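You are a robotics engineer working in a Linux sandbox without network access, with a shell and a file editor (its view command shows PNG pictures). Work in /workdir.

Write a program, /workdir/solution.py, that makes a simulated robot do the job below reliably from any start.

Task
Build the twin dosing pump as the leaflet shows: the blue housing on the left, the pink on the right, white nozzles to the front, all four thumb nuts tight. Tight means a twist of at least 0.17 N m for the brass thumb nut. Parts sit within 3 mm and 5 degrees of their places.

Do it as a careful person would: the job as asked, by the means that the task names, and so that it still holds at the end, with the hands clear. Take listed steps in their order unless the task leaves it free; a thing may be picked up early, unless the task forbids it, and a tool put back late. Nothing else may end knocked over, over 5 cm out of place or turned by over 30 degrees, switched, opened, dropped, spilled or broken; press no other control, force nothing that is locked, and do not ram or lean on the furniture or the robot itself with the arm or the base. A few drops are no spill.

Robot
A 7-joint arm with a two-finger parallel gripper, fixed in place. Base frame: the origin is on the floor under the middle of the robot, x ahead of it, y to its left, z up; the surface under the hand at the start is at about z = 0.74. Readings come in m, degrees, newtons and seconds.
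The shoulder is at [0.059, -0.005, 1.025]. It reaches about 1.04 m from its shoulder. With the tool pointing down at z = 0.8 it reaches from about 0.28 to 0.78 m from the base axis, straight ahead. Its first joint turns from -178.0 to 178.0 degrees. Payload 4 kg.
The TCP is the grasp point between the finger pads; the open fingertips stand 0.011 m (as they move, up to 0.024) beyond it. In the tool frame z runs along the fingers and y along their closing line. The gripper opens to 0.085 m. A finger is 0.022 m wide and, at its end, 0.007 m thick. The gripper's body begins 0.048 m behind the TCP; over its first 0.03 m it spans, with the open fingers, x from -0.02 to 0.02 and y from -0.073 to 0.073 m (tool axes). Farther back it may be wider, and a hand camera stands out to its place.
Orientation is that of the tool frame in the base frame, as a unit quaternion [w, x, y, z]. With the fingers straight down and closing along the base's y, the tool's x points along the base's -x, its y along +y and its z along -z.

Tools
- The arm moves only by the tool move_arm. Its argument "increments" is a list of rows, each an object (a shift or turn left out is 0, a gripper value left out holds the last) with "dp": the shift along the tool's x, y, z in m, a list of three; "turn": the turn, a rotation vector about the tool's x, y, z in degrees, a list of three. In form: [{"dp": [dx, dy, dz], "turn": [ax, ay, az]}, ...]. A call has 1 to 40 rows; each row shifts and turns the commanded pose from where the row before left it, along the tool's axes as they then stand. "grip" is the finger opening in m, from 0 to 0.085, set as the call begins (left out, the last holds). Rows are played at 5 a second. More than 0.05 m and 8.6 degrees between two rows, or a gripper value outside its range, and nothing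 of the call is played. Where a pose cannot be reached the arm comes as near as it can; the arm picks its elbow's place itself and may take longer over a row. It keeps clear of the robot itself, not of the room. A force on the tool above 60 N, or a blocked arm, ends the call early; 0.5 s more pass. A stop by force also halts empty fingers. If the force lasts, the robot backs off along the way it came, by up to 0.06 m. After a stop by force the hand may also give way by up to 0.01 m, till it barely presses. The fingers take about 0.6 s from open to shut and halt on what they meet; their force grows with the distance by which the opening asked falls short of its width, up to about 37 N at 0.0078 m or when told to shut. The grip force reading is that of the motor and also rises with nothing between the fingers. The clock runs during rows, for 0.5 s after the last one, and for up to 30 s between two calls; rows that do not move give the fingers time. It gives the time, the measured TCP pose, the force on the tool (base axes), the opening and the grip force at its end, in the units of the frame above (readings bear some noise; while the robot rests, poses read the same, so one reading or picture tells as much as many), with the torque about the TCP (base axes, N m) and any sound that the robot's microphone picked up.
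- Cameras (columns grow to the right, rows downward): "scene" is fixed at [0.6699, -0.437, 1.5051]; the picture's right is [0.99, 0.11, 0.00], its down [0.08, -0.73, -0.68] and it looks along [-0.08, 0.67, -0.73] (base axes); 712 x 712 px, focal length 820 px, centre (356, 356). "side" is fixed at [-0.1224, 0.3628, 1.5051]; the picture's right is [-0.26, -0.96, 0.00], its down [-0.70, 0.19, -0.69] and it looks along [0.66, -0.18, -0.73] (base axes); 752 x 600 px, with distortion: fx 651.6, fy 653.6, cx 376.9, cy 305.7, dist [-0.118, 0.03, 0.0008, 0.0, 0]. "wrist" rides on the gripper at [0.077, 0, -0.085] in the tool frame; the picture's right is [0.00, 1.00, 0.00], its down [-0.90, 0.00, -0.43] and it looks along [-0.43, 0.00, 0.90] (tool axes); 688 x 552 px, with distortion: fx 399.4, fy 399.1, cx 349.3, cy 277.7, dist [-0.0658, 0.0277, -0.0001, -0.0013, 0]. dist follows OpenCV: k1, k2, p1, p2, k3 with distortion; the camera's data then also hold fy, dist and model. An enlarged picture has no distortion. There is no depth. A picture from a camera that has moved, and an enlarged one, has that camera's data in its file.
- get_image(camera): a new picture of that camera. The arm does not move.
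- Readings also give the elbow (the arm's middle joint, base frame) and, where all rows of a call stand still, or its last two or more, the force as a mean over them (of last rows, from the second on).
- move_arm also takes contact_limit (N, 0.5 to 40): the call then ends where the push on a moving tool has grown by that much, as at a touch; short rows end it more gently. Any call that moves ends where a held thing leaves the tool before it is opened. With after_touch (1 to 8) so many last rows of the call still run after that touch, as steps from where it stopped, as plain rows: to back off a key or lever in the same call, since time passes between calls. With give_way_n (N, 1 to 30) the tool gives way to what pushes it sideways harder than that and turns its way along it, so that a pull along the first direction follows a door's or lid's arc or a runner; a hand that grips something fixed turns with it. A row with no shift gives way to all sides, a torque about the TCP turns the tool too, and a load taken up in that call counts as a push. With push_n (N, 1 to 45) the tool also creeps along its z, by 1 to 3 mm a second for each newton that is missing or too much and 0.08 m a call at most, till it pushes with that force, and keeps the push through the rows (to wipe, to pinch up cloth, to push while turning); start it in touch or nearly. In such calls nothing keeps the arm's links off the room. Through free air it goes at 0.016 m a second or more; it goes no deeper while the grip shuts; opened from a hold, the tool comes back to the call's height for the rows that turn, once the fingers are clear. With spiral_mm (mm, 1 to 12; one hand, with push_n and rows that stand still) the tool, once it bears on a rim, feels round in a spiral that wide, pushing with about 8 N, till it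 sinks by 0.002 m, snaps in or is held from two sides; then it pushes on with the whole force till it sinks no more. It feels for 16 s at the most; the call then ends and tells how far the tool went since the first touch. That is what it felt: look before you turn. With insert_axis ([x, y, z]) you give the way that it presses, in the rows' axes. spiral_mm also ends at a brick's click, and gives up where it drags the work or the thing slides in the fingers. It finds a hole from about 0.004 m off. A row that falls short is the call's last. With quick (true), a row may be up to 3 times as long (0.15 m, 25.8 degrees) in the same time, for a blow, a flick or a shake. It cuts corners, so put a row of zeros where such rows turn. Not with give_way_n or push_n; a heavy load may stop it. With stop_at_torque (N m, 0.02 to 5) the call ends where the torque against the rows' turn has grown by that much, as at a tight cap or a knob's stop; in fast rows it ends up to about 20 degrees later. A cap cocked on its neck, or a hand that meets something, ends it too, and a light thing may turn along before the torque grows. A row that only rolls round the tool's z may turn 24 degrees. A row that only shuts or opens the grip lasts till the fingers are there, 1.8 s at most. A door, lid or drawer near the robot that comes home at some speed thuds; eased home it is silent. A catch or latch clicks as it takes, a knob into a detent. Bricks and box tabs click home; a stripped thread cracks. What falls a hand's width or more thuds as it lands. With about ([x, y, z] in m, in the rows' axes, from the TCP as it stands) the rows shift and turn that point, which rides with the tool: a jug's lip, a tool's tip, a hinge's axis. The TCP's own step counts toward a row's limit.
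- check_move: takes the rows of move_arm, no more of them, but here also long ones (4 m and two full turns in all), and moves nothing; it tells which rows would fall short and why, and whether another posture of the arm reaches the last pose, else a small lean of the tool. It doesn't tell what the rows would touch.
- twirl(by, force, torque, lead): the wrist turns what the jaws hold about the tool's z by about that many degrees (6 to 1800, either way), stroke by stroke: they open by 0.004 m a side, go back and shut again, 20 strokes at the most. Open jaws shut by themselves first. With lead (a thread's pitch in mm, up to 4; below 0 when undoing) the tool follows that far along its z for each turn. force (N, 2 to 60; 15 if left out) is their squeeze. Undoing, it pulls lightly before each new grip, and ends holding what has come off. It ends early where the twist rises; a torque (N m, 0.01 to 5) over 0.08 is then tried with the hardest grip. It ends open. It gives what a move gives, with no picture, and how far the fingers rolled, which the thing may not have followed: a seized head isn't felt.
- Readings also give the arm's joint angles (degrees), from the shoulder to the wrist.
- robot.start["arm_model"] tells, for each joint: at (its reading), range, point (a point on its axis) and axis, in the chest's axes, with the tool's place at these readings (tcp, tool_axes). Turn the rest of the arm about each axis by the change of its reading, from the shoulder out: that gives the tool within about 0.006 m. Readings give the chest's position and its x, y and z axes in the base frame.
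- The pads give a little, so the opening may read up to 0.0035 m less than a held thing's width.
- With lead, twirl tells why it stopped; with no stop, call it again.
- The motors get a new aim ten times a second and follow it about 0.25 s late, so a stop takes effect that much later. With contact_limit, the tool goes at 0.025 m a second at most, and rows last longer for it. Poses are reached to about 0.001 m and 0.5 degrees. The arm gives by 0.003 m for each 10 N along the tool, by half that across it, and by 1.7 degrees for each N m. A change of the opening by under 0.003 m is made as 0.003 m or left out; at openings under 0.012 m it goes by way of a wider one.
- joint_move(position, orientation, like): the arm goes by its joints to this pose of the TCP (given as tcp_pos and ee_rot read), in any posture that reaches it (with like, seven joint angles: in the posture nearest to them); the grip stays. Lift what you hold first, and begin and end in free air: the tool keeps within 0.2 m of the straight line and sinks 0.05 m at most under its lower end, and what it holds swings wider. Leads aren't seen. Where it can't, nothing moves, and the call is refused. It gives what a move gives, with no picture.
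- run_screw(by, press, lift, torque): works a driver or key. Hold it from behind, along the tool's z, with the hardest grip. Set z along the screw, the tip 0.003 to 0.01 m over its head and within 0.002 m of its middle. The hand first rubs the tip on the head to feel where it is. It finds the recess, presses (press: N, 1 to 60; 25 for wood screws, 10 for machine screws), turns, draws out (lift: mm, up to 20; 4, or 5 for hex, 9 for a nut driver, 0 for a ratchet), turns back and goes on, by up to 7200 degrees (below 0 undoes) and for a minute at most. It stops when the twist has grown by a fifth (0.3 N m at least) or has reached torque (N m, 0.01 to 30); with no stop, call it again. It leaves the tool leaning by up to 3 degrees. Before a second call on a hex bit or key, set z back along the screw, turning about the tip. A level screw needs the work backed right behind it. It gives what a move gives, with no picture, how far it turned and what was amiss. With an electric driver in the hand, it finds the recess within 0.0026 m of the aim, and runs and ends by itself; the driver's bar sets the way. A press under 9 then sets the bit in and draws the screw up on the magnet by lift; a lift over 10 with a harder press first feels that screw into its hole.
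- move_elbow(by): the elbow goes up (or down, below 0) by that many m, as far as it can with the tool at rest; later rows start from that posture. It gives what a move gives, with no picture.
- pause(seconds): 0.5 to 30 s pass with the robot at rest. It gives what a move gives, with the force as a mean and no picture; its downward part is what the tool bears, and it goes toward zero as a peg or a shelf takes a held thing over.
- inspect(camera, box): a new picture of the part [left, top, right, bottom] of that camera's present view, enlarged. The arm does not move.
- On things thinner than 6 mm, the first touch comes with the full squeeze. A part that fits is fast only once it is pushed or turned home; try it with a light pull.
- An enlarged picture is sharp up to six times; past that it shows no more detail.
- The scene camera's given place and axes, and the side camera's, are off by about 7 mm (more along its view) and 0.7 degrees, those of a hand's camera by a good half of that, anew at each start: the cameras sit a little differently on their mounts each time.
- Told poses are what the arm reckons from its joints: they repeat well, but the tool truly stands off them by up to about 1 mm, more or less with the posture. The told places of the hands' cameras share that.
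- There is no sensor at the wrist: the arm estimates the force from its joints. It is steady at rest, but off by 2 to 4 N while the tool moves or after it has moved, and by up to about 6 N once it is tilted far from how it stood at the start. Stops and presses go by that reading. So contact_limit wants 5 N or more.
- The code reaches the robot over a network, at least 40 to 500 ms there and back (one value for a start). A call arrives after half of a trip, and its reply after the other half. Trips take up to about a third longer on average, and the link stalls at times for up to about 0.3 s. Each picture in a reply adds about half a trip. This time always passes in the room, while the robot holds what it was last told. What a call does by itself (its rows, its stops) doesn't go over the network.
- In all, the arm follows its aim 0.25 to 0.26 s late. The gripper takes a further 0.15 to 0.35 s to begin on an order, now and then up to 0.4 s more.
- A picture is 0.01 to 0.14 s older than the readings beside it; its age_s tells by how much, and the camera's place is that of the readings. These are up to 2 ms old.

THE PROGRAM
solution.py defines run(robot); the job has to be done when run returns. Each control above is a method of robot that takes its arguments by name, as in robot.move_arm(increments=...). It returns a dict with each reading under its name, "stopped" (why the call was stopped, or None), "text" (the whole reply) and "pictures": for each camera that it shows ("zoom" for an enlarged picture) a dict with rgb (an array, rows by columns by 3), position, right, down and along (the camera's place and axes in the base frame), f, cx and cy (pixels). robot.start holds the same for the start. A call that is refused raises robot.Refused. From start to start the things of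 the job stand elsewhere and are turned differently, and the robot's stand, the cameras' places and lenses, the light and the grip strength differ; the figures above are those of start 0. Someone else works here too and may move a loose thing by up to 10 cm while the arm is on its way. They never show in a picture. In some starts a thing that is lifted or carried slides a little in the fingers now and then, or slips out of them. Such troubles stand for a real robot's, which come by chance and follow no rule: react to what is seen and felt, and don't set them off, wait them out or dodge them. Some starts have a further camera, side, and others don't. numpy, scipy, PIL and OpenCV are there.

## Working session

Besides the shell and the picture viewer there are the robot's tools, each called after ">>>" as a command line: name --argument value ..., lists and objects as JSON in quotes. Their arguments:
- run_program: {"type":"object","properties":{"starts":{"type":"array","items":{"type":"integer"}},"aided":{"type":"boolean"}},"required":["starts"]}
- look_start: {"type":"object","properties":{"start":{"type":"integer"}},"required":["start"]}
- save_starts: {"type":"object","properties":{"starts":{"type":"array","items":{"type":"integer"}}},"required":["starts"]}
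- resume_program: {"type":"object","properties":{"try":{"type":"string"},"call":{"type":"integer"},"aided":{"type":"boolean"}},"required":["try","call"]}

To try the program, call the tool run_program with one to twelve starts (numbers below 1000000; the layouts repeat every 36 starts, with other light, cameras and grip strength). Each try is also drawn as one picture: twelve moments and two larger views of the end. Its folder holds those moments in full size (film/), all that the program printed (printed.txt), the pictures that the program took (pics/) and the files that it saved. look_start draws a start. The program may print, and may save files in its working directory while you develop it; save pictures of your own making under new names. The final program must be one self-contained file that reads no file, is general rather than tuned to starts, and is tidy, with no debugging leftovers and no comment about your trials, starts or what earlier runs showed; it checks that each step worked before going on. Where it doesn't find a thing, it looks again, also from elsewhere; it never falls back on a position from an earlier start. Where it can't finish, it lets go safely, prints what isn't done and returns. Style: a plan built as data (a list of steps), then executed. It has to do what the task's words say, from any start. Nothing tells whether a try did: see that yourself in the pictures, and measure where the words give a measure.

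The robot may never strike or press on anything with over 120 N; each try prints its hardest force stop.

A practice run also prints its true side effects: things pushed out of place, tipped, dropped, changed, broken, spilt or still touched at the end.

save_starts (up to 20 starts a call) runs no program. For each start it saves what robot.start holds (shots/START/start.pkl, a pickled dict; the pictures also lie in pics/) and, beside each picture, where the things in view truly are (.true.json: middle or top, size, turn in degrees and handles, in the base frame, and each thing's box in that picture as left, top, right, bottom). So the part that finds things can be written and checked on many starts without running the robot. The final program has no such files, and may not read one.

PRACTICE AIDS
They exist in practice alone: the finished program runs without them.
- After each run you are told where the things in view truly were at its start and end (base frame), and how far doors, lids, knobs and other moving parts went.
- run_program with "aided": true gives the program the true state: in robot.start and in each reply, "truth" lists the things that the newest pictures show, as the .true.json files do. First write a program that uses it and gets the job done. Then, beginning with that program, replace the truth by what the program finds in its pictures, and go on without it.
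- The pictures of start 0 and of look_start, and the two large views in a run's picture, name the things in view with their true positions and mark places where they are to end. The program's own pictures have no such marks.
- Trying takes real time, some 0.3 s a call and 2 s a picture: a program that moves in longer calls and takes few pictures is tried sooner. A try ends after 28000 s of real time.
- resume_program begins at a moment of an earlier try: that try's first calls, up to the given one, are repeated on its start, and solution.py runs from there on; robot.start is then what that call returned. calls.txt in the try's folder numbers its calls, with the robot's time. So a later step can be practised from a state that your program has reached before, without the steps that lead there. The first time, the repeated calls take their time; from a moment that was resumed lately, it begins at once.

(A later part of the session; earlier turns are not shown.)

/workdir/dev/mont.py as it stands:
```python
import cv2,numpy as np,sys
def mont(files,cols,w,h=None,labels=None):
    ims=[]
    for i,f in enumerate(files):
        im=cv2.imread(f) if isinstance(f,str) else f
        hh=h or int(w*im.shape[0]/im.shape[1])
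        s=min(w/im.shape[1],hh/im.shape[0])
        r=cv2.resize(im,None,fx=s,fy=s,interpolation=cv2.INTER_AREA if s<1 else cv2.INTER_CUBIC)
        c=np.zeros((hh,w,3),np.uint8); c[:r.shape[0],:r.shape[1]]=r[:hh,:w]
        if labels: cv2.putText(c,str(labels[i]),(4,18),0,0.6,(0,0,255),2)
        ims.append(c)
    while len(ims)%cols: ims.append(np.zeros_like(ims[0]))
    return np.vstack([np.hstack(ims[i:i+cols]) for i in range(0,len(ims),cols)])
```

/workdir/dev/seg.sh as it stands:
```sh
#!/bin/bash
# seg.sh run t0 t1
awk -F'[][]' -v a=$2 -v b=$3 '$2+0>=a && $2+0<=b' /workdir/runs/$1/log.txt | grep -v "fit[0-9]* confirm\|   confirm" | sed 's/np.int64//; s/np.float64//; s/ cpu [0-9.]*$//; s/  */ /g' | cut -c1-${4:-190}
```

View /workdir/dev/m1.png

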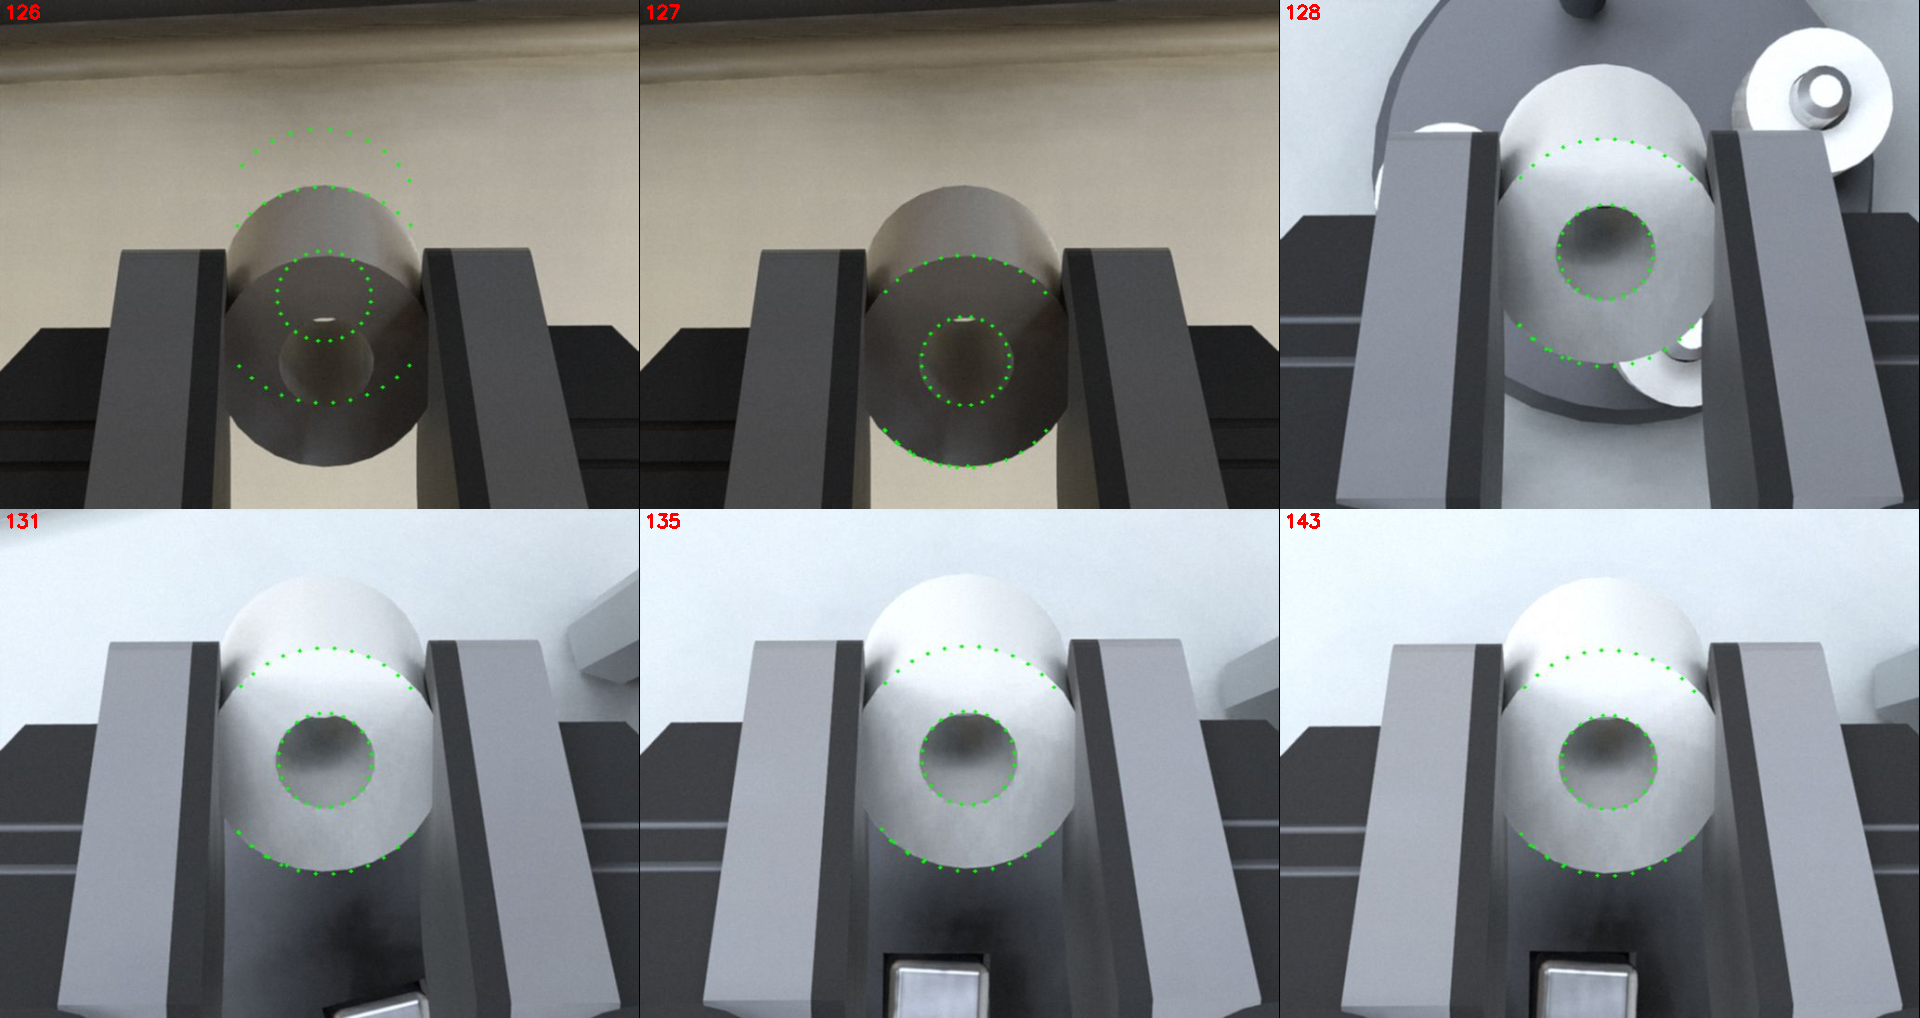

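```bash
cd /workdir/dev && grep -h "landed.*nut" /workdir/runs/022_start{3,7,10,11,12,13}/log.txt | sed 's/Landing(.*)//; s/  */ /g' | cut -c1-120; ./seg.sh 022_start3 830 860 170; grep -n " 84[0-9]\.\| 83[5-9]\." /workdir/runs/022_start3/calls.txt | cut -c1-150
```

```text
[682.1] landed front thumb nut on the left -0.81 [-1.9, -0.4, 2.3]
[726.3] landed back thumb nut on the left -0.47 [-1.6, 0.4, 1.3]
[771.5] landed front thumb nut on the right 0.09 [-2.5, 0.1, 4.3]
[847.9] landed back thumb nut on the right 4.74 [-1.9, -1.0, 3.5]
[858.8] landed back thumb nut on the right 4.37 [-1.3, -0.9, 2.7]
[869.8] landed back thumb nut on the right 4.68 [-2.1, 0.1, 2.4]
[880.5] landed back thumb nut on the right 4.72 [-1.8, -0.1, 2.3]
[790.2] landed front thumb nut on the right 4.9 [0.4, -0.8, -0.2]
[801.1] landed front thumb nut on the right 0.01 [0.3, -1.6, 0.5]
[871.7] landed back thumb nut on the right -0.58 [0.5, -1.4, 2.8]
[818.9] landed front thumb nut on the left -0.55 [1.2, 1.6, -1.6]
[866.8] landed back thumb nut on the left 4.66 [2.4, 1.3, -1.3]
[879.5] landed back thumb nut on the left -0.56 [1.9, 1.9, 1.3]
[927.8] landed front thumb nut on the right -0.27 [4.2, 2.1, -0.4]
[976.2] landed back thumb nut on the right -0.28 [2.6, 2.4, 0.7]
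[724.6] landed front thumb nut on the left -0.42 [-1.2, -2.8, 0.2]
[819.3] landed back thumb nut on the left 5.11 [0.6, -0.3, -0.8]
[829.8] landed back thumb nut on the left -0.19 [-0.9, 0.5, 2.6]
[902.2] landed front thumb nut on the right -0.53 [-0.5, 1.3, 1.4]
[983.5] landed back thumb nut on the right -1.37 [-1.0, 1.9, -0.3]
[618.4] landed front thumb nut on the left 4.01 [0.7, -1.8, 0.2]
[627.5] landed front thumb nut on the left -0.28 [-0.8, -0.5, 3.0]
[666.9] landed back thumb nut on the left -0.71 [-1.1, -0.2, 4.6]
[733.3] landed front thumb nut on the right -0.35 [0.5, 0.1, 2.2]
[772.3] landed back thumb nut on the right -0.35 [-1.1, 2.3, 4.7]
[842.9] landed front thumb nut on the left -0.21 [0.6, 1.2, 1.5]
[892.8] landed back thumb nut on the left 4.8 [0.0, 1.8, 0.7]
[905.8] landed back thumb nut on the left -0.13 [-2.2, 2.5, 3.7]
[956.1] landed front thumb nut on the right -0.44 [-0.1, 3.0, 0.7]
[1041.6] landed back thumb nut on the right -0.08 [0.5, -0.1, 2.2]
[832.9] feel left 1.0 [-0.8, -0.5, 2.2] 
[835.2] set_grip 0 -> 24.8 37.1 N [-1.5, -0.8, 2.3]
[837.0] fit180 locate_held thumb nut [ 0.81 -0.02 -0.38 -0.21 0.04 -0.18] 0.98/88 [296.2 473.3 774.5] 59.9
[841.5] fit181 locate_held thumb nut [ 0.1 -0.04 -0.14 0.02 0. -0.03] 0.99/88 [399.2 305.1 875.2] 141.1
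[841.5] fit182 follow_drive drive [ 0.39 -0.25 0.05 0. 0. -0.01] 0.46/48 [442.6 278.1 739.8] 126.2
[841.5] fit183 follow_drive shape [-0.72 0.49 -0.18 -0.01 -0. -0.04] 0.46/395 [441.9 278.6 739.6] 126.2
[844.5] fit184 locate_held thumb nut [-0.03 0.03 0.04 -0.11 -0.02 0.01] 0.94/88 [369.9 329.5 857.5] 141.1
[847.9] feel left 6.3 [-1.9, -1.0, 3.5] STOP
[847.9] landed back thumb nut on the right Landing(yaw=(15), drop=0, cost=0.04102926269968407) 4.74 [-1.9, -1.0, 3.5]
[847.9] TROUBLE in do the back thumb nut on the right did not go on
[852.5] fit185 locate_held thumb nut [ 0.07 -0.04 -0.08 0.14 0.23 0.01] 0.98/88 [400.1 305. 875. ] 141.1
[852.5] fit186 follow_drive drive [ 0.12 -0.12 0.06 -0. 0. 0.01] 0.50/48 [442.7 278. 739.8] 126.2
[855.3] fit187 locate_held thumb nut [-0.02 0.03 0.03 -0.14 0.02 -0.04] 0.97/88 [369.6 329.1 857.3] 141.1
[858.8] feel left 5.9 [-1.3, -0.9, 2.7] STOP
[858.8] landed back thumb nut on the right Landing(yaw=(15), drop=0, cost=0.04138310012302554) 4.37 [-1.3, -0.9, 2.7]
[858.8] TROUBLE in do the back thumb nut on the right did not go on
566:566 835.2 s move_arm
567:567 837.0 s move_arm
568:568 837.2 s inspect
569:569 841.5 s move_arm
570:570 841.8 s inspect
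571:571 842.1 s get_image
572:572 842.5 s inspect
573:573 844.5 s move_arm
574:574 844.8 s inspect
575:575 846.0 s move_arm
576:576 847.9 s move_arm
577:577 848.8 s move_arm
```

```bash
cd /workdir/dev && cat > /workdir/solution.py <<'EOF'
import numpy as np
def show(tag, r):
    print(tag, r['t'], np.round(np.array(r['tcp_pos']) * 1e3, 1), r['force'], r['grip_width'], r['stopped'], '|', r['text'].splitlines()[-1][:200])
def run(robot):
    show('start', robot.start)
    down = [{"dp": [0, 0, 0.0015]}] * 5 + [{"dp": [0, 0, 0.0008]}]
    up = [{"dp": [0, 0, -0.0015]}] * 5 + [{"dp": [0, 0, -0.0008]}]
    z0 = robot.start['tcp_pos'][2]
    def back(r):
        dz = z0 - r['tcp_pos'][2]
        r = robot.move_arm(increments=[{"dp": [0, 0, -dz / 2]}] * 2 + [{}]); show('  back', r); return r
    r = robot.move_arm(increments=down, contact_limit=14); show('feel14', r); back(r)
    for dx, dy in ((0.0015, 0), (-0.0015, 0.0015), (-0.002, -0.003)):
        r = robot.move_arm(increments=[{"dp": [dx, dy, 0]}, {}]); show('aside', r)
        r = robot.move_arm(increments=down, contact_limit=14); show('feel14', r)
        if r['stopped']:
            r = robot.move_arm(increments=[{}] * 3, push_n=10, spiral_mm=3, insert_axis=[0, 0, 1]); show('spiral', r); print(r['text'][-600:]); print([k for k in r])
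        back(r)
EOF
sed -n '1,8p' /workdir/runs/022_start3/calls.txt
```

```text
1 0.2 s get_image
2 0.8 s inspect
3 5.8 s move_arm
4 6.1 s get_image
5 6.5 s inspect
6 6.8 s inspect
7 9.1 s move_arm
8 9.4 s get_image
```

>>> resume_program --try "022_start3" --call 575

```text
start 3: the program ran to its end; ended at 868 s after 12 calls; force stops 0; side effects: pump pink nut is still touched; picture: runs/023_start3/film.png
truly, at the start (base frame, m): pump drive middle [0.442, 0.28, 0.796], turned 126.0 degrees; rotor middle [0.308, 0.421, 0.759], turned -45.0 degrees; roller middle [0.278, 0.61, 0.752], turned 30.0 degrees; roller middle [0.295, 0.474, 0.752], turned -76.0 degrees; roller middle [0.198, 0.395, 0.748], turned 40.0 degrees; roller middle [0.163, 0.435, 0.748], turned 101.0 degrees; roller cage middle [0.368, 0.481, 0.751], turned -45.0 degrees; blue pump housing middle [0.409, 0.557, 0.775], turned -45.0 degrees; rotor middle [0.594, 0.16, 0.759], turned -50.0 degrees; roller middle [0.656, 0.132, 0.752], turned -151.0 degrees; roller middle [0.599, 0.008, 0.748], turned -129.0 degrees; roller middle [0.655, 0.077, 0.752], turned -142.0 degrees; roller middle [0.719, 0.056, 0.752], turned -169.0 degrees; roller cage middle [0.66, 0.215, 0.751], turned -50.0 degrees; pink pump housing middle [0.74, 0.248, 0.775], turned -50.0 degrees; brass thumb nut middle [0.301, 0.583, 0.75], turned -45.0 degrees
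truly, at the end (base frame, m): pump drive middle [0.441, 0.28, 0.796], turned 126.0 degrees; rotor middle [0.408, 0.325, 0.812], turned -55.0 degrees; roller middle [0.423, 0.336, 0.813], turned 54.0 degrees; roller middle [0.398, 0.34, 0.813], turned -104.0 degrees; roller middle [0.418, 0.31, 0.813], turned 5.0 degrees; roller middle [0.394, 0.315, 0.813], turned 147.0 degrees; roller cage middle [0.409, 0.325, 0.828], turned -54.0 degrees; blue pump housing middle [0.479, 0.237, 0.824], turned 126.0 degrees; rotor middle [0.475, 0.235, 0.812], turned -53.0 degrees; roller middle [0.465, 0.25, 0.813], turned -127.0 degrees; roller middle [0.461, 0.225, 0.813], turned -106.0 degrees; roller middle [0.486, 0.221, 0.813], turned -121.0 degrees; roller middle [0.49, 0.246, 0.813], turned 140.0 degrees; roller cage middle [0.476, 0.235, 0.828], turned -53.0 degrees; pink pump housing middle [0.412, 0.328, 0.824], turned 127.0 degrees; brass thumb nut middle [0.435, 0.241, 0.853], turned -129.0 degrees
02], [-0.0001, -0.0002, 1.0]]
feel14 852.4 [369.5 331.2 873.2] [-3.2, -3.1, 11.8] 0.0248 None | chest axes: [[1.0, 0.0, 0.0001], [0.0, 1.0, 0.0002], [-0.0001, -0.0002, 1.0]]
  back 853.7 [368.7 330.8 877.2] [-0.4, -0.5, 1.2] 0.0248 None | chest axes: [[1.0, 0.0, 0.0], [0.0, 1.0, 0.0], [0.0, 0.0, 1.0]]
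aside 854.8 [369.9 330.9 876.8] [-3.7, -1.7, 2.4] 0.0248 None | chest axes: [[1.0, 0.0, 0.0001], [0.0, 1.0, 0.0], [-0.0001, 0.0, 1.0]]
feel14 856.8 [369.7 330.9 872.5] [-6.1, -5.1, 10.9] 0.0245 None | chest axes: [[1.0, 0.0, 0.0002], [0.0, 1.0, 0.0002], [-0.0002, -0.0002, 1.0]]
  back 858.2 [371.2 332.  878.9] [-2.4, -0.2, 1.1] 0.0245 None | chest axes: [[1.0, 0.0, 0.0], [0.0, 1.0, 0.0], [0.0, 0.0, 1.0]]
aside 859.3 [370.7 327.5 878.8] [-1.5, -0.2, 1.7] 0.0245 None | chest axes: [[1.0, 0.0, 0.0], [0.0, 1.0, 0.0], [0.0, 0.0, 1.0]]
feel14 861.4 [370.9 328.  877.6] [-1.6, 0.0, 2.7] 0.0245 stopped in row 6: the force on the tool changed by as much as was asked; the commanded pose now lies on the row's line, as far along as the tool got | stopped in row 6: the force on the tool changed by as much as was asked; the commanded pose now lies on the row's line, as far along as the tool got
spiral 866.6 [369.6 331.  872.2] [-2.9, -0.3, 3.0] 0.0245 stopped in row 3: it sank and bears again, or is held from two sides; the commanded pose is now the measured one | stopped in row 3: it sank and bears again, or is held from two sides; the commanded pose is now the measured one
722]
ee_rot: [-0.003, 0.335, 0.942, -0.003]
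force: [-2.9, -0.3, 3.0]
mean force: [-2.38, -1.05, 9.66]
wrist_torque: [0.16, -0.36, 0.09]
grip_width: 0.0245
finger_force: 36.6
joint angles: [25.5, 35.3, -32.3, 98.5, 22.4, 53.2, 74.0]
elbow: [0.2799, 0.0982, 1.37]
joints allow a turn about the tool's z of: [330.0, -140.0]
the tool went since the first touch: [-0.0011, 0.003, -0.0053]
chest position: [-0.0, -0.0001, 1.0248]
chest axes: [[1.0, 0.0, 0.0], [0.0, 1.0, 0.0], [0.0, 0.0, 1.0]]
stopped in row 3: it sank and bears again, or is held from two sides; the commanded pose is now the measured one
['stopped', 'text', 't', 'tcp_pos', 'ee_rot', 'force', 'mean force', 'wrist_torque', 'grip_width', 'finger_force', 'joint angles', 'elbow', "joints allow a turn about the tool's z of", 'the tool went since the first touch', 'chest position', 'chest axes', 'stopped in row 3', 'pictures']
  back 867.9 [370.4 331.  882.7] [-1.7, -0.7, 2.3] 0.0245 None | chest axes: [[1.0, 0.0, 0.0], [0.0, 1.0, 0.0], [0.0, 0.0, 1.0]]
```

```bash
cd /workdir/dev; grep -n " 2[3-7][0-9]\.[0-9] s" /workdir/runs/022_start11/calls.txt | cut -d: -f2 | tr '\n' ';'; ./seg.sh 022_start11 205 270 200; grep -h UNWOUND /workdir/runs/02[12]*/log.txt | sed 's/\] \[.*//' | awk '{ if (substr($1,2)+0 > 30) print }'
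```

```text
209 238.0 s move_arm;210 238.2 s inspect;211 238.5 s get_image;212 238.8 s inspect;213 240.8 s move_arm;214 241.0 s inspect;215 242.2 s move_arm;216 245.1 s move_arm;217 246.3 s move_arm;218 247.2 s move_arm;219 248.9 s move_arm;220 250.5 s move_arm;221 250.7 s inspect;222 254.5 s move_arm;223 267.0 s joint_move;224 267.4 s check_move;225 267.6 s check_move;226 268.1 s check_move;227 269.0 s check_move;[207.9] fit80 look_at roller [-0.78 -0.11 0.01 0.01 0.02 2.51] 0.97/93 [326.3 118.8 743.9] 1.9
[207.9] hold roller twist 131 tilt 36 rel [ 0.17 0. 34.06] w 14 cost 24.4
[220.4] fit81 look_at roller [ 0.03 -0.1 0.23 -0.05 -0.13 -0. ] 0.97/71 [326.3 118.7 744.2] 1.9
[223.7] feel left 0.6 [-2.5, 0.8, 0.2] 
[225.8] set_grip 0 -> 14.0 34.0 N [-2.5, 0.9, 0.7]
[227.5] fit82 locate_held roller [-0.07 0.35 0.12 0.06 -0.33 0.16] 0.91/58 [326.1 118.5 774.6] 1.8
[238.0] fit83 locate_held roller [ 0.01 -0.06 -0.2 0.04 -0.35 0.11] 0.79/58 [ 400.6 -177. 875.9] 100.3
[238.0] fit84 follow_drive drive [ 0.2 -0.26 -0.1 -0.01 0.01 -0.04] 0.75/282 [ 419.9 -276.8 739.8] -64.5
[238.0] fit85 follow_part shape [-0.08 0.02 -0.01 -0. 0. -0.98] 0.77/263 [ 395.6 -226.6 796.7] -65.9
[240.8] fit86 locate_held roller [ 0.07 0.01 0.07 -0.01 0.3 -0.02] 1.00/58 [ 388.4 -210.6 833.1] 99.1
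[245.1] feel left 0.6 [-3.3, -1.1, -0.9] 
[245.1] landed roller 2 of the left rotor Landing(yaw=(165), drop=10.5, cost=(6.149094423804628)) -0.56 [-3.3, -1.1, -0.9]
[247.2] set_grip 18 -> 17.7 0.0 N [-3.2, -1.2, -0.9]
[250.5] fit87 follow_part shape [ 0.14 -0.32 1.1 0.02 -0. 0. ] 1.00/59 [ 388.4 -210.5 805.7] -65.9
[250.5] seat roller 2 of the left rotor [ 0.14 -0.32 1.1 0. 0. 0. ]
[250.5] do roller 2 of the left rotor DONE joints [20.2, 33.4, 32.8, 114.1, -155.0, -47.4, 59.7] [42.2 56.99]
[267.0] UNWOUND [20.2, 33.4, 32.8, 114.1, -155.0, -47.4, 59.7] [-27.8, 18.7, 3.2, 70.2, -1.0, 91.0, 1.3]
[267.0] hold roller twist 23 tilt 12 rel [-1.46 0. 30.94] w 14 cost 7.0
[267.0] UNWOUND [20.2, 33.4, 32.8, 114.1, -155.0, -47.4, 59.7
[385.7] UNWOUND [74.6, 41.1, 15.0, 92.9, -157.6, -65.3, 52.4
[333.9] UNWOUND [1.9, 24.2, 8.5, 118.3, -80.8, 25.5, 107.4
```

```bash
cd /workdir/dev
cat > /workdir/solution.py <<'EOF'
import numpy as np
from scipy.spatial.transform import Rotation as R
def run(robot):
    s = robot.start
    print(s['tcp_pos'], s['joint angles'])
    b = np.degrees(np.arctan2(s['tcp_pos'][1] + 0.005, s['tcp_pos'][0] - 0.059))
    x, y, z, w = R.from_matrix(R.from_rotvec([0, 0, b], degrees=True).as_matrix() @ np.diag([1., -1, -1])).as_quat().tolist()
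    r = robot.joint_move(position=[0.059 + 0.45 * np.cos(np.radians(b)), -0.005 + 0.45 * np.sin(np.radians(b)), 1.12], orientation=[w, x, y, z], like=[b, 15, 0, 70, 0, 95, 0])
    print(r['stopped'], r['t'], r['force'], r['joint angles'], r['text'].splitlines()[-1])
EOF
grep -n "STOP" /workdir/runs/022_start11/log.txt | cut -c1-200; grep -n twirl /workdir/runs/022_start11/log.txt | cut -c1-200
```

```text
305:[622.5] feel left 2.7 [-0.2, 0.1, -1.8] STOP cpu 0.0
353:[724.6] feel left 1.3 [-1.2, -2.8, 0.2] STOP cpu 0.0
368:[755.8] STOPPED stopped in row 5: the held thing left the tool; the commanded pose is now the measured one [-1.4, 2.1, -2.3] 0.0 [0.5396, 0.0302, 0.8031]
380:[791.6] feel left 3.3 [-2.3, -0.8, -0.6] STOP cpu 0.0
393:[819.3] feel left 6.6 [0.6, -0.3, -0.8] STOP cpu 0.0
416:[872.4] feel left 3.5 [-1.5, 0.3, -0.4] STOP cpu 0.0
355:[733.2] twirl 150.0 2 None [-12.4, 22.7, 30.6, 117.2, -15.9, 43.9, -42.1] [-2.4, 0.2, -1.6]
401:[838.3] twirl 150.0 2 None [-12.5, 31.4, 29.8, 102.6, -19.0, 51.0, -43.2] [0.0, -0.5, -1.0]
433:[910.7] twirl 150.0 2 None [-20.0, 34.7, 34.1, 98.0, -22.8, 54.3, -46.6] [0.2, 0.2, -0.9]
475:[992.0] twirl 150.0 2 None [-22.3, 42.0, 29.9, 81.7, -22.2, 62.0, -37.7] [-0.8, -0.5, -0.3]
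```

>>> resume_program --try "022_start11" --call 222

```text
start 11: the program ran to its end; ended at 267 s after 1 calls; force stops 0; side effects: none; picture: runs/024_start11/film.png
truly, at the start (base frame, m): pump drive middle [0.419, -0.277, 0.796], turned -64.0 degrees; rotor middle [0.365, -0.07, 0.759], turned -90.0 degrees; roller middle [0.396, 0.153, 0.748], turned 121.0 degrees; roller middle [0.325, 0.118, 0.752], turned -165.0 degrees; roller middle [0.492, 0.121, 0.752], turned 0.0 degrees; roller middle [0.348, -0.007, 0.752], turned 149.0 degrees; roller cage middle [0.45, -0.07, 0.751], turned -90.0 degrees; blue pump housing middle [0.533, -0.045, 0.775], turned -90.0 degrees; rotor middle [0.365, -0.47, 0.759], turned -90.0 degrees; roller middle [0.258, -0.556, 0.748], turned 111.0 degrees; roller middle [0.357, -0.641, 0.752], turned -135.0 degrees; roller middle [0.477, -0.557, 0.752], turned 63.0 degrees; roller middle [0.342, -0.578, 0.752], turned 35.0 degrees; roller cage middle [0.45, -0.47, 0.751], turned -90.0 degrees; pink pump housing middle [0.533, -0.495, 0.775], turned -90.0 degrees; brass thumb nut middle [0.462, 0.034, 0.75], turned -163.0 degrees
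truly, at the end (base frame, m): pump drive middle [0.419, -0.277, 0.796], turned -64.0 degrees; rotor middle [0.394, -0.227, 0.812], turned -155.0 degrees; roller middle [0.396, 0.153, 0.748], turned 121.0 degrees; roller middle [0.387, -0.211, 0.813], turned -68.0 degrees; roller middle [0.492, 0.121, 0.752], turned 0.0 degrees; roller middle [0.402, -0.243, 0.813], turned 179.0 degrees; roller cage middle [0.45, -0.07, 0.751], turned -90.0 degrees; blue pump housing middle [0.533, -0.045, 0.775], turned -90.0 degrees; rotor middle [0.443, -0.328, 0.812], turned -64.0 degrees; roller middle [0.258, -0.556, 0.748], turned 111.0 degrees; roller middle [0.357, -0.641, 0.752], turned -135.0 degrees; roller middle [0.477, -0.557, 0.752], turned 63.0 degrees; roller middle [0.342, -0.578, 0.752], turned 35.0 degrees; roller cage middle [0.45, -0.47, 0.751], turned -90.0 degrees; pink pump housing middle [0.533, -0.495, 0.775], turned -90.0 degrees; brass thumb nut middle [0.462, 0.034, 0.75], turned -163.0 degrees
[0.3946, -0.1913, 1.1002] [24.0, 14.3, 34.7, 93.3, -152.2, -82.9, 74.2]
None 266.9 [-1.2, 0.0, -3.6] [-28.0, 18.8, 2.8, 70.0, -0.9, 91.1, 1.8] chest axes: [[1.0, 0.0, 0.0], [0.0, 1.0, 0.0], [0.0, 0.0, 1.0]]
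```

```bash
cd /workdir/dev && ./seg.sh 022_start11 745 1010 150 | grep -v "locate_held\|follow_"; cat /workdir/runs/022_start11/printed.txt | head; ls /workdir/runs/022_start11 | grep -v "^fit"; grep -v "inspect\|get_image\|check_move\|move_arm$" /workdir/runs/022_start11/calls.txt
```

```text
[745.1] fit174 look_at thumb nut [-1.16 -1.27 0.75 -0.03 0.2 -0.02] 1.00/104 [539.9 30.3 744.7] 7.7
[745.1] hold thumb nut twist 4 tilt 0 rel [ 0. 0. 28.25] w 24.6 cost 0.1
[748.8] fit175 look_at thumb nut [ 0.22 0.12 0.38 -0.02 0.08 0. ] 0.96/104 [540.1 30.4 744.3] 7.7
[752.1] feel left 0.5 [-0.3, -0.4, 1.8] 
[754.1] set_grip 0 -> 24.4 33.6 N [-0.1, -0.2, 2.0]
[755.8] STOPPED stopped in row 5: the held thing left the tool; the commanded pose is now the measured one [-1.4, 2.1, -2.3] 0.0 [0.5396, 0.0302, 0.80
[755.8] RUNFAIL [ 0.19 -0.32 0.23 0.01 -0.07 0.05] [4.2, 40.0, 1.3, 98.3, -1.3, 41.7, 5.5] 4.09387627422592 [ 0. 41.8] stopped in row 5: the held thin
[755.8] TROUBLE in do a move was stopped: stopped in row 5: the held thing left the tool; the commanded pose is now the measured one
[759.2] DROP thumb nut [540.34 29.93 774.31] rel drive [-224.89 241. 34.57]
[761.1] hold thumb nut twist 5 tilt 6 rel [-0.47 -0. 28.23] w 24.6 cost 9.8
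[768.9] fit176 look_at thumb nut [ 1.87 -0.75 0.72 0.12 0.11 0.03] 1.00/104 [ 495.6 -598. 744.7] 10.9
[768.9] hold thumb nut twist 20 tilt 6 rel [-0.47 -0. 28.23] w 24.6 cost 9.9
[774.1] fit177 look_at thumb nut [-0.11 0.04 0.13 0.02 0.02 -0.02] 0.99/104 [ 495.4 -598. 744.1] 10.9
[777.5] feel left 0.3 [-0.9, -0.8, 0.9] 
[779.6] set_grip 0 -> 24.8 33.4 N [-0.9, -0.7, 0.8]
[791.6] feel left 3.3 [-2.3, -0.8, -0.6] STOP
[793.7] set_grip 28.6 -> 28.8 0.0 N [-2.0, -0.8, -0.8]
[796.5] set_down 
[796.5] hold thumb nut twist 5 tilt 0 rel [ 0. 0. 28.25] w 24.6 cost 0.1
[798.7] fit180 look_at thumb nut [0.5 0.44 0.79 0. 0.21 0.08] 1.00/104 [539.8 -44.3 744.7] 45.1
[798.7] hold thumb nut twist 5 tilt 0 rel [ 0. 0. 28.25] w 24.6 cost 0.1
[802.5] fit181 look_at thumb nut [ 0.06 -0.35 0.36 -0. 0.08 0.03] 0.98/104 [539.8 -44.7 744.3] 45.1
[805.7] feel left 0.9 [-2.2, -0.7, -2.4] 
[808.1] set_grip 0 -> 24.8 33.8 N [-2.1, -0.7, -1.9]
[819.3] feel left 6.6 [0.6, -0.3, -0.8] STOP
[819.3] landed back thumb nut on the left Landing(yaw=(165), drop=0, cost=0.13936093779380884) 5.11 [0.6, -0.3, -0.8]
[819.3] TROUBLE in do the back thumb nut on the left did not go on
[829.8] feel left 1.5 [-0.9, 0.5, 2.6] 
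[829.8] landed back thumb nut on the left Landing(yaw=(165), drop=0, cost=0.13257916058703414) -0.19 [-0.9, 0.5, 2.6]
[838.3] twirl 150.0 2 None [-12.5, 31.4, 29.8, 102.6, -19.0, 51.0, -43.2] [0.0, -0.5, -1.0]
[840.5] set_grip 34.6 -> 34.7 0.1 N [0.1, -0.5, -0.9]
[842.7] set_grip 28.6 -> 28.8 0.0 N [0.0, -0.4, -0.9]
[845.5] fit189 seat_error thumb nut [-0.13 -0.88 -0.61 -0.07 -0.02 -6.19] 0.96/104 [ 433.5 -240.6 847. ] -70.6
[845.5] seat back thumb nut on the left [-0.12 -0.82 5.38 0. 0. -6.2 ]
[845.5] do back thumb nut on the left DONE joints [-11.3, 27.9, 31.3, 99.6, -16.5, 57.1, -45.2] [ 0.44 55.21]
[845.5] hold thumb nut twist 1 tilt 12 rel [-0.94 0. 28.15] w 24.6 cost 10.5
[850.7] fit191 look_at thumb nut [ 2.05 -0.53 0.78 0.11 0.09 0.02] 1.00/104 [ 538.5 -590.1 744.7] 10.1
[850.7] hold thumb nut twist 1 tilt 12 rel [-0.94 -0. 28.15] w 24.6 cost 10.5
[855.4] fit192 look_at thumb nut [-0.1 -0.12 0.48 0.06 0.05 -0.04] 0.99/104 [ 538.4 -590.2 744.4] 10.0
[858.7] feel left 0.5 [-2.8, -0.2, -1.9] 
[861.0] set_grip 0 -> 24.4 33.9 N [-3.0, 0.5, -2.3]
[872.4] feel left 3.5 [-1.5, 0.3, -0.4] STOP
[874.5] set_grip 28.6 -> 28.3 0.0 N [-1.3, 0.2, -0.6]
[877.8] set_down 
[877.8] hold thumb nut twist 5 tilt 0 rel [ 0. 0. 28.25] w 24.6 cost 0.1
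[880.2] fit196 look_at thumb nut [ 0.13 0.21 0.77 -0. 0.21 -0.27] 1.00/104 [540. -44.5 744.7] 59.7
[880.2] hold thumb nut twist 5 tilt 0 rel [ 0. 0. 28.25] w 24.6 cost 0.1
[884.5] fit197 look_at thumb nut [ 0.07 -0.12 0.45 -0. 0.1 0.03] 0.96/104 [540. -44.6 744.4] 59.8
[887.8] feel left 0.3 [-2.5, -0.2, 0.4] 
[890.0] set_grip 0 -> 24.4 34.0 N [-2.4, 0.5, -0.6]
[902.2] feel left 1.1 [-0.5, 1.3, 1.4] 
[902.2] landed front thumb nut on the right Landing(yaw=(165), drop=0, cost=0.07304139553473987) -0.53 [-0.5, 1.3, 1.4]
[910.7] twirl 150.0 2 None [-20.0, 34.7, 34.1, 98.0, -22.8, 54.3, -46.6] [0.2, 0.2, -0.9]
[913.0] set_grip 34.6 -> 34.5 0.0 N [0.2, 0.2, -0.9]
[915.3] set_grip 28.6 -> 28.3 0.0 N [0.1, 0.3, -1.0]
[918.1] fit202 seat_error thumb nut [ 0.07 -0.75 -0.37 -0.04 0.04 -7.03] 0.98/104 [ 405.9 -314.7 847.1] -71.4
[918.1] seat front thumb nut on the right [ 0.08 -0.73 5.66 -0. 0. -7.03]
[918.1] do front thumb nut on the right DONE joints [-18.9, 31.4, 35.7, 95.1, -20.2, 60.0, -48.6] [ 0.33 57. ]
[922.5] hold thumb nut twist 1 tilt 0 rel [ 0. 0. 28.25] w 24.6 cost 0.1
[929.6] fit207 look_at thumb nut [ 1.15 2.21 -0.64 0.02 -0.17 -0.03] 0.72/104 [539. 69.5 743.3] -5.6
[929.6] hold thumb nut twist 1 tilt 0 rel [ 0. 0. 28.25] w 24.6 cost 0.1
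[933.6] fit208 look_at thumb nut [-0.92 -0.17 0.06 0. 0.01 5.17] 0.34/104 [538.1 69.3 744. ] -0.5
[933.6] TROUBLE in do the thumb nut is not where it was
[940.2] hold thumb nut twist -24 tilt 0 rel [ 0. 0. 28.25] w 24.6 cost 0.3
[945.0] fit210 look_at thumb nut [ 1.25 -0.58 -0.64 -0.05 -0.18 -0. ] 0.73/104 [539.2 69.4 743.3] 14.4
[945.0] hold thumb nut twist -24 tilt 0 rel [ 0. 0. 28.25] w 24.6 cost 0.3
[949.0] fit211 look_at thumb nut [-1.04 -0.08 0.05 -0.01 0.01 -4.55] 0.35/104 [538.1 69.3 744. ] 9.8
[949.0] TROUBLE in do the thumb nut is not where it was
[956.1] hold thumb nut twist 36 tilt 0 rel [ 0. 0. 28.25] w 24.6 cost 0.4
[961.2] fit214 look_at thumb nut [ 0.74 0.29 -0.66 0.12 -0.12 0. ] 0.72/104 [538.5 70.5 743.3] 14.4
[961.2] hold thumb nut twist 36 tilt 0 rel [ 0. 0. 28.25] w 24.6 cost 0.4
[965.3] fit215 look_at thumb nut [ 0.34 0.07 -1.62 0.31 -0.31 0.01] 0.69/104 [538.8 70.5 742.3] 14.4
[968.5] feel left 0.4 [-1.5, 0.0, 1.3] 
[970.7] set_grip 0 -> 24.4 33.9 N [-0.4, 1.2, -0.3]
[983.5] feel left 0.3 [-1.0, 1.9, -0.3] 
[983.5] landed back thumb nut on the right Landing(yaw=(90), drop=0, cost=0.04671376381767686) -1.37 [-1.0, 1.9, -0.3]
[992.0] twirl 150.0 2 None [-22.3, 42.0, 29.9, 81.7, -22.2, 62.0, -37.7] [-0.8, -0.5, -0.3]
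[994.3] set_grip 34.6 -> 34.5 0.0 N [-0.8, -0.4, -0.3]
[996.2] set_grip 28.6 -> 28.3 0.2 N [-0.7, -0.5, -0.3]
[999.0] fit221 seat_error thumb nut [ 0.14 -0.75 -0.26 -0.01 0.01 -0.78] 0.35/104 [ 482. -341.4 847.4] -65.2
[999.0] seat back thumb nut on the right [ 0.15 -0.59 5.56 0. 0. -0.75]
[999.0] do back thumb nut on the right DONE joints [-22.0, 39.3, 30.8, 78.8, -20.6, 67.2, -39.0] [ 0.09 64.57]
calls.txt
drop1.jpg
dropz1.jpg
film
film.png
log.txt
pics
printed.txt
solution.py
223 267.0 s joint_move
556 733.2 s twirl
634 838.3 s twirl
685 910.7 s twirl
744 992.0 s twirl
```

```bash
cd /workdir/dev && ls /workdir/runs/022_start7/drop* && python3 -c "
import cv2
from mont import mont
r='/workdir/runs/'
cv2.imwrite('m1.png',mont([r+'022_start11/drop1.jpg',r+'022_start11/fit215.jpg',r+'022_start7/drop1.jpg',r+'022_start7/dropz1.jpg',r+'022_start7/drop2.jpg',r+'022_start7/dropz2.jpg'],3,640))"
```

```text
/workdir/runs/022_start7/drop1.jpg
/workdir/runs/022_start7/drop2.jpg
/workdir/runs/022_start7/dropz1.jpg
/workdir/runs/022_start7/dropz2.jpgTraceback (most recent call last):
  File "<string>", line 5, in <module>
    cv2.imwrite('m1.png',mont([r+'022_start11/drop1.jpg',r+'022_start11/fit215.jpg',r+'022_start7/drop1.jpg',r+'022_start7/dropz1.jpg',r+'022_start7/drop2.jpg',r+'022_start7/dropz2.jpg'],3,640))
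                         ~~~~^^^^^^^^^^^^^^^^^^^^^^^^^^^^^^^^^^^^^^^^^^^^^^^^^^^^^^^^^^^^^^^^^^^^^^^^^^^^^^^^^^^^^^^^^^^^^^^^^^^^^^^^^^^^^^^^^^^^^^^^^^^^^^^^^^^^^^^^^^^^^^^^^^^^^^^^^^^^^^^^^^^^
  File "/workdir/dev/mont.py", line 13, in mont
    return np.vstack([np.hstack(ims[i:i+cols]) for i in range(0,len(ims),cols)])
                      ~~~~~~~~~^^^^^^^^^^^^^^^
    return _nx.concatenate(arrs, 1, dtype=dtype, casting=casting)
           ~~~~~~~~~~~~~~~^^^^^^^^^^^^^^^^^^^^^^^^^^^^^^^^^^^^^^^
ValueError: all the input array dimensions except for the concatenation axis must match exactly, but along dimension 0, the array at index 0 has size 513 and the array at index 1 has size 509
```

View /workdir/dev/m1.png

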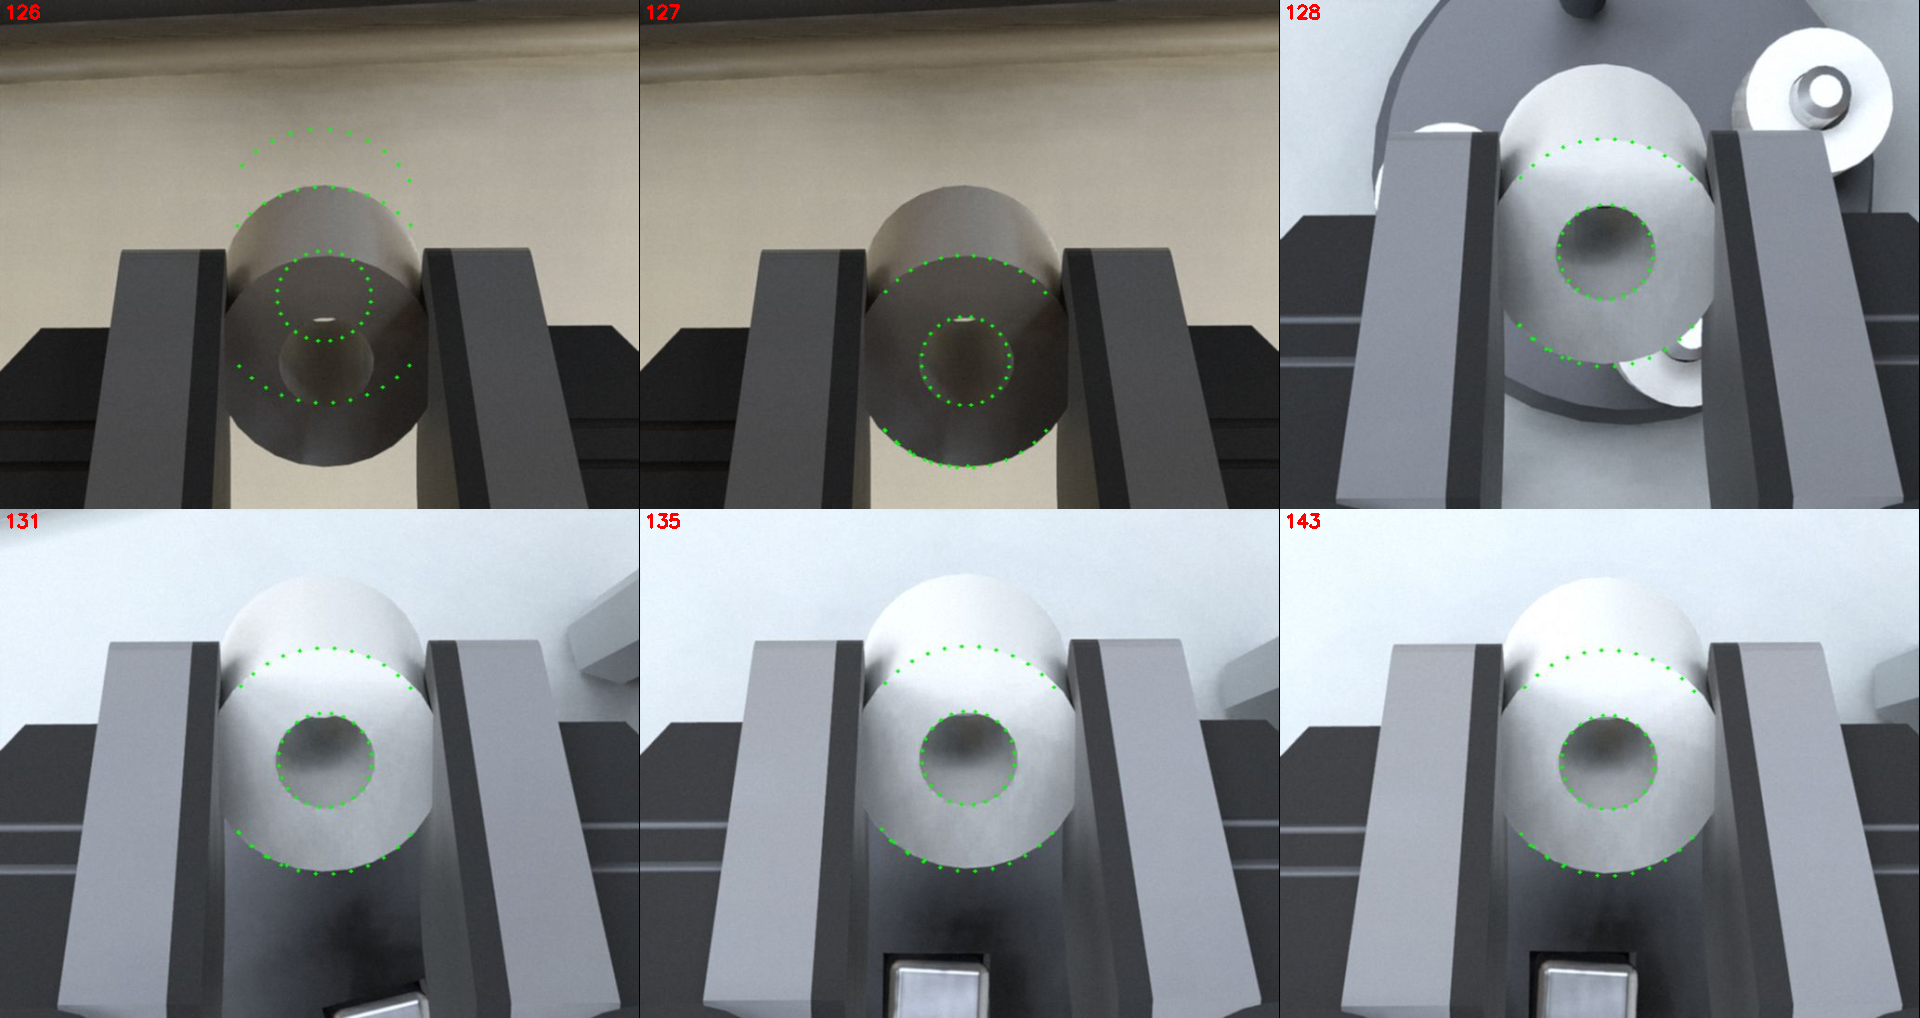

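```bash
cd /workdir/dev && sed -i 's/hh=h or int(w\*im.shape\[0\]\/im.shape\[1\])/hh=h or int(w*0.8)/' mont.py && python3 -c "
import cv2
from mont import mont
r='/workdir/runs/'
cv2.imwrite('m2.png',mont([r+'022_start11/drop1.jpg',r+'022_start11/fit215.jpg',r+'022_start7/drop1.jpg',r+'022_start7/dropz1.jpg',r+'022_start7/drop2.jpg',r+'022_start7/dropz2.jpg'],3,600))" && echo ok
```

```text
ok
```

View /workdir/dev/m2.png

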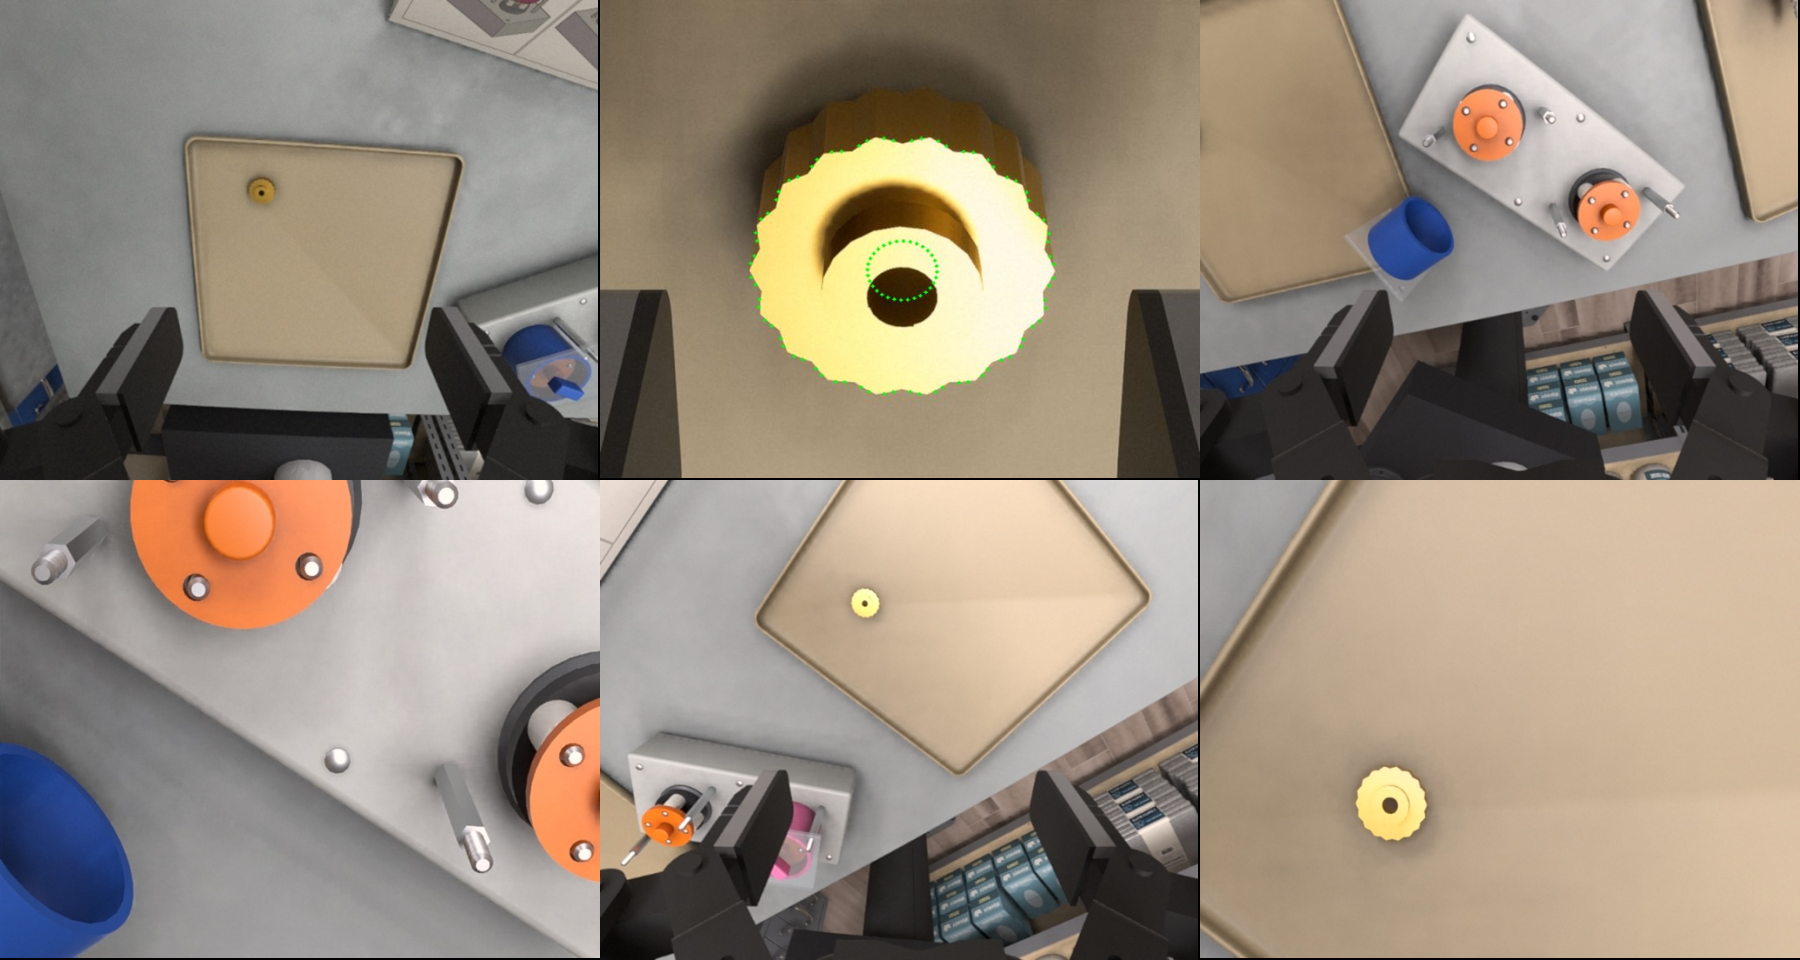

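```bash
cd /workdir/dev && mkdir -p bak22 && cp p[1-6]_*.py debug.py bak22/ && grep -h "\] seat " /workdir/runs/022_start*/log.txt | python3 -c "
import sys,re,numpy as np,collections
D=collections.defaultdict(list)
for l in sys.stdin:
    m=re.search(r'seat (.*?) \[(.*)\]',l); n=m[1]
    k=next(k for k in ('roller ','cage','housing','nut','rotor') if k in n)
    D[k].append(np.array(m[2].split(),float))
for k,v in D.items():
    v=np.array(v); print(k,len(v),'lat max',np.hypot(v[:,0],v[:,1]).max().round(2),'z',v[:,2].min(),v[:,2].max(),v[:,2].mean().round(2),'yaw',np.abs(v[:,5]).max())
"; grep -h "follow_part" /workdir/runs/022_start*/log.txt | grep -o " [01]\.[0-9][0-9]/" | tr -d ' /' | sort -n | head -20 | tr '\n' ' '; echo; grep -h "locate_held" /workdir/runs/022_start*/log.txt | sed 's/.*locate_held \([a-z ]*\) \[.*\] \([01]\.[0-9]*\)\/.*/\1 \2/' | awk '{k=$1; v=$NF; n[k]++; if (v<0.6) l[k]++; s[k]+=v} END {for (k in n) print k, n[k], l[k], s[k]/n[k]}'
```

```text
rotor 24 lat max 0.72 z -0.15 0.49 0.17 yaw 0.83
roller  90 lat max 0.91 z -0.63 1.18 0.49 yaw 4.78
cage 20 lat max 1.29 z -0.42 1.16 0.3 yaw 1.03
housing 19 lat max 0.7 z -0.64 0.3 -0.11 yaw 0.85
nut 37 lat max 1.16 z 4.94 6.22 5.61 yaw 12.2
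0.36 0.51 0.55 0.57 0.60 0.61 0.62 0.62 0.63 0.63 0.64 0.64 0.64 0.65 0.65 0.65 0.66 0.66 0.67 0.67 
rotor 74 2 0.79527
thumb 154 2 0.91974
roller 363 6 0.868017
blue 58  0.788103
```

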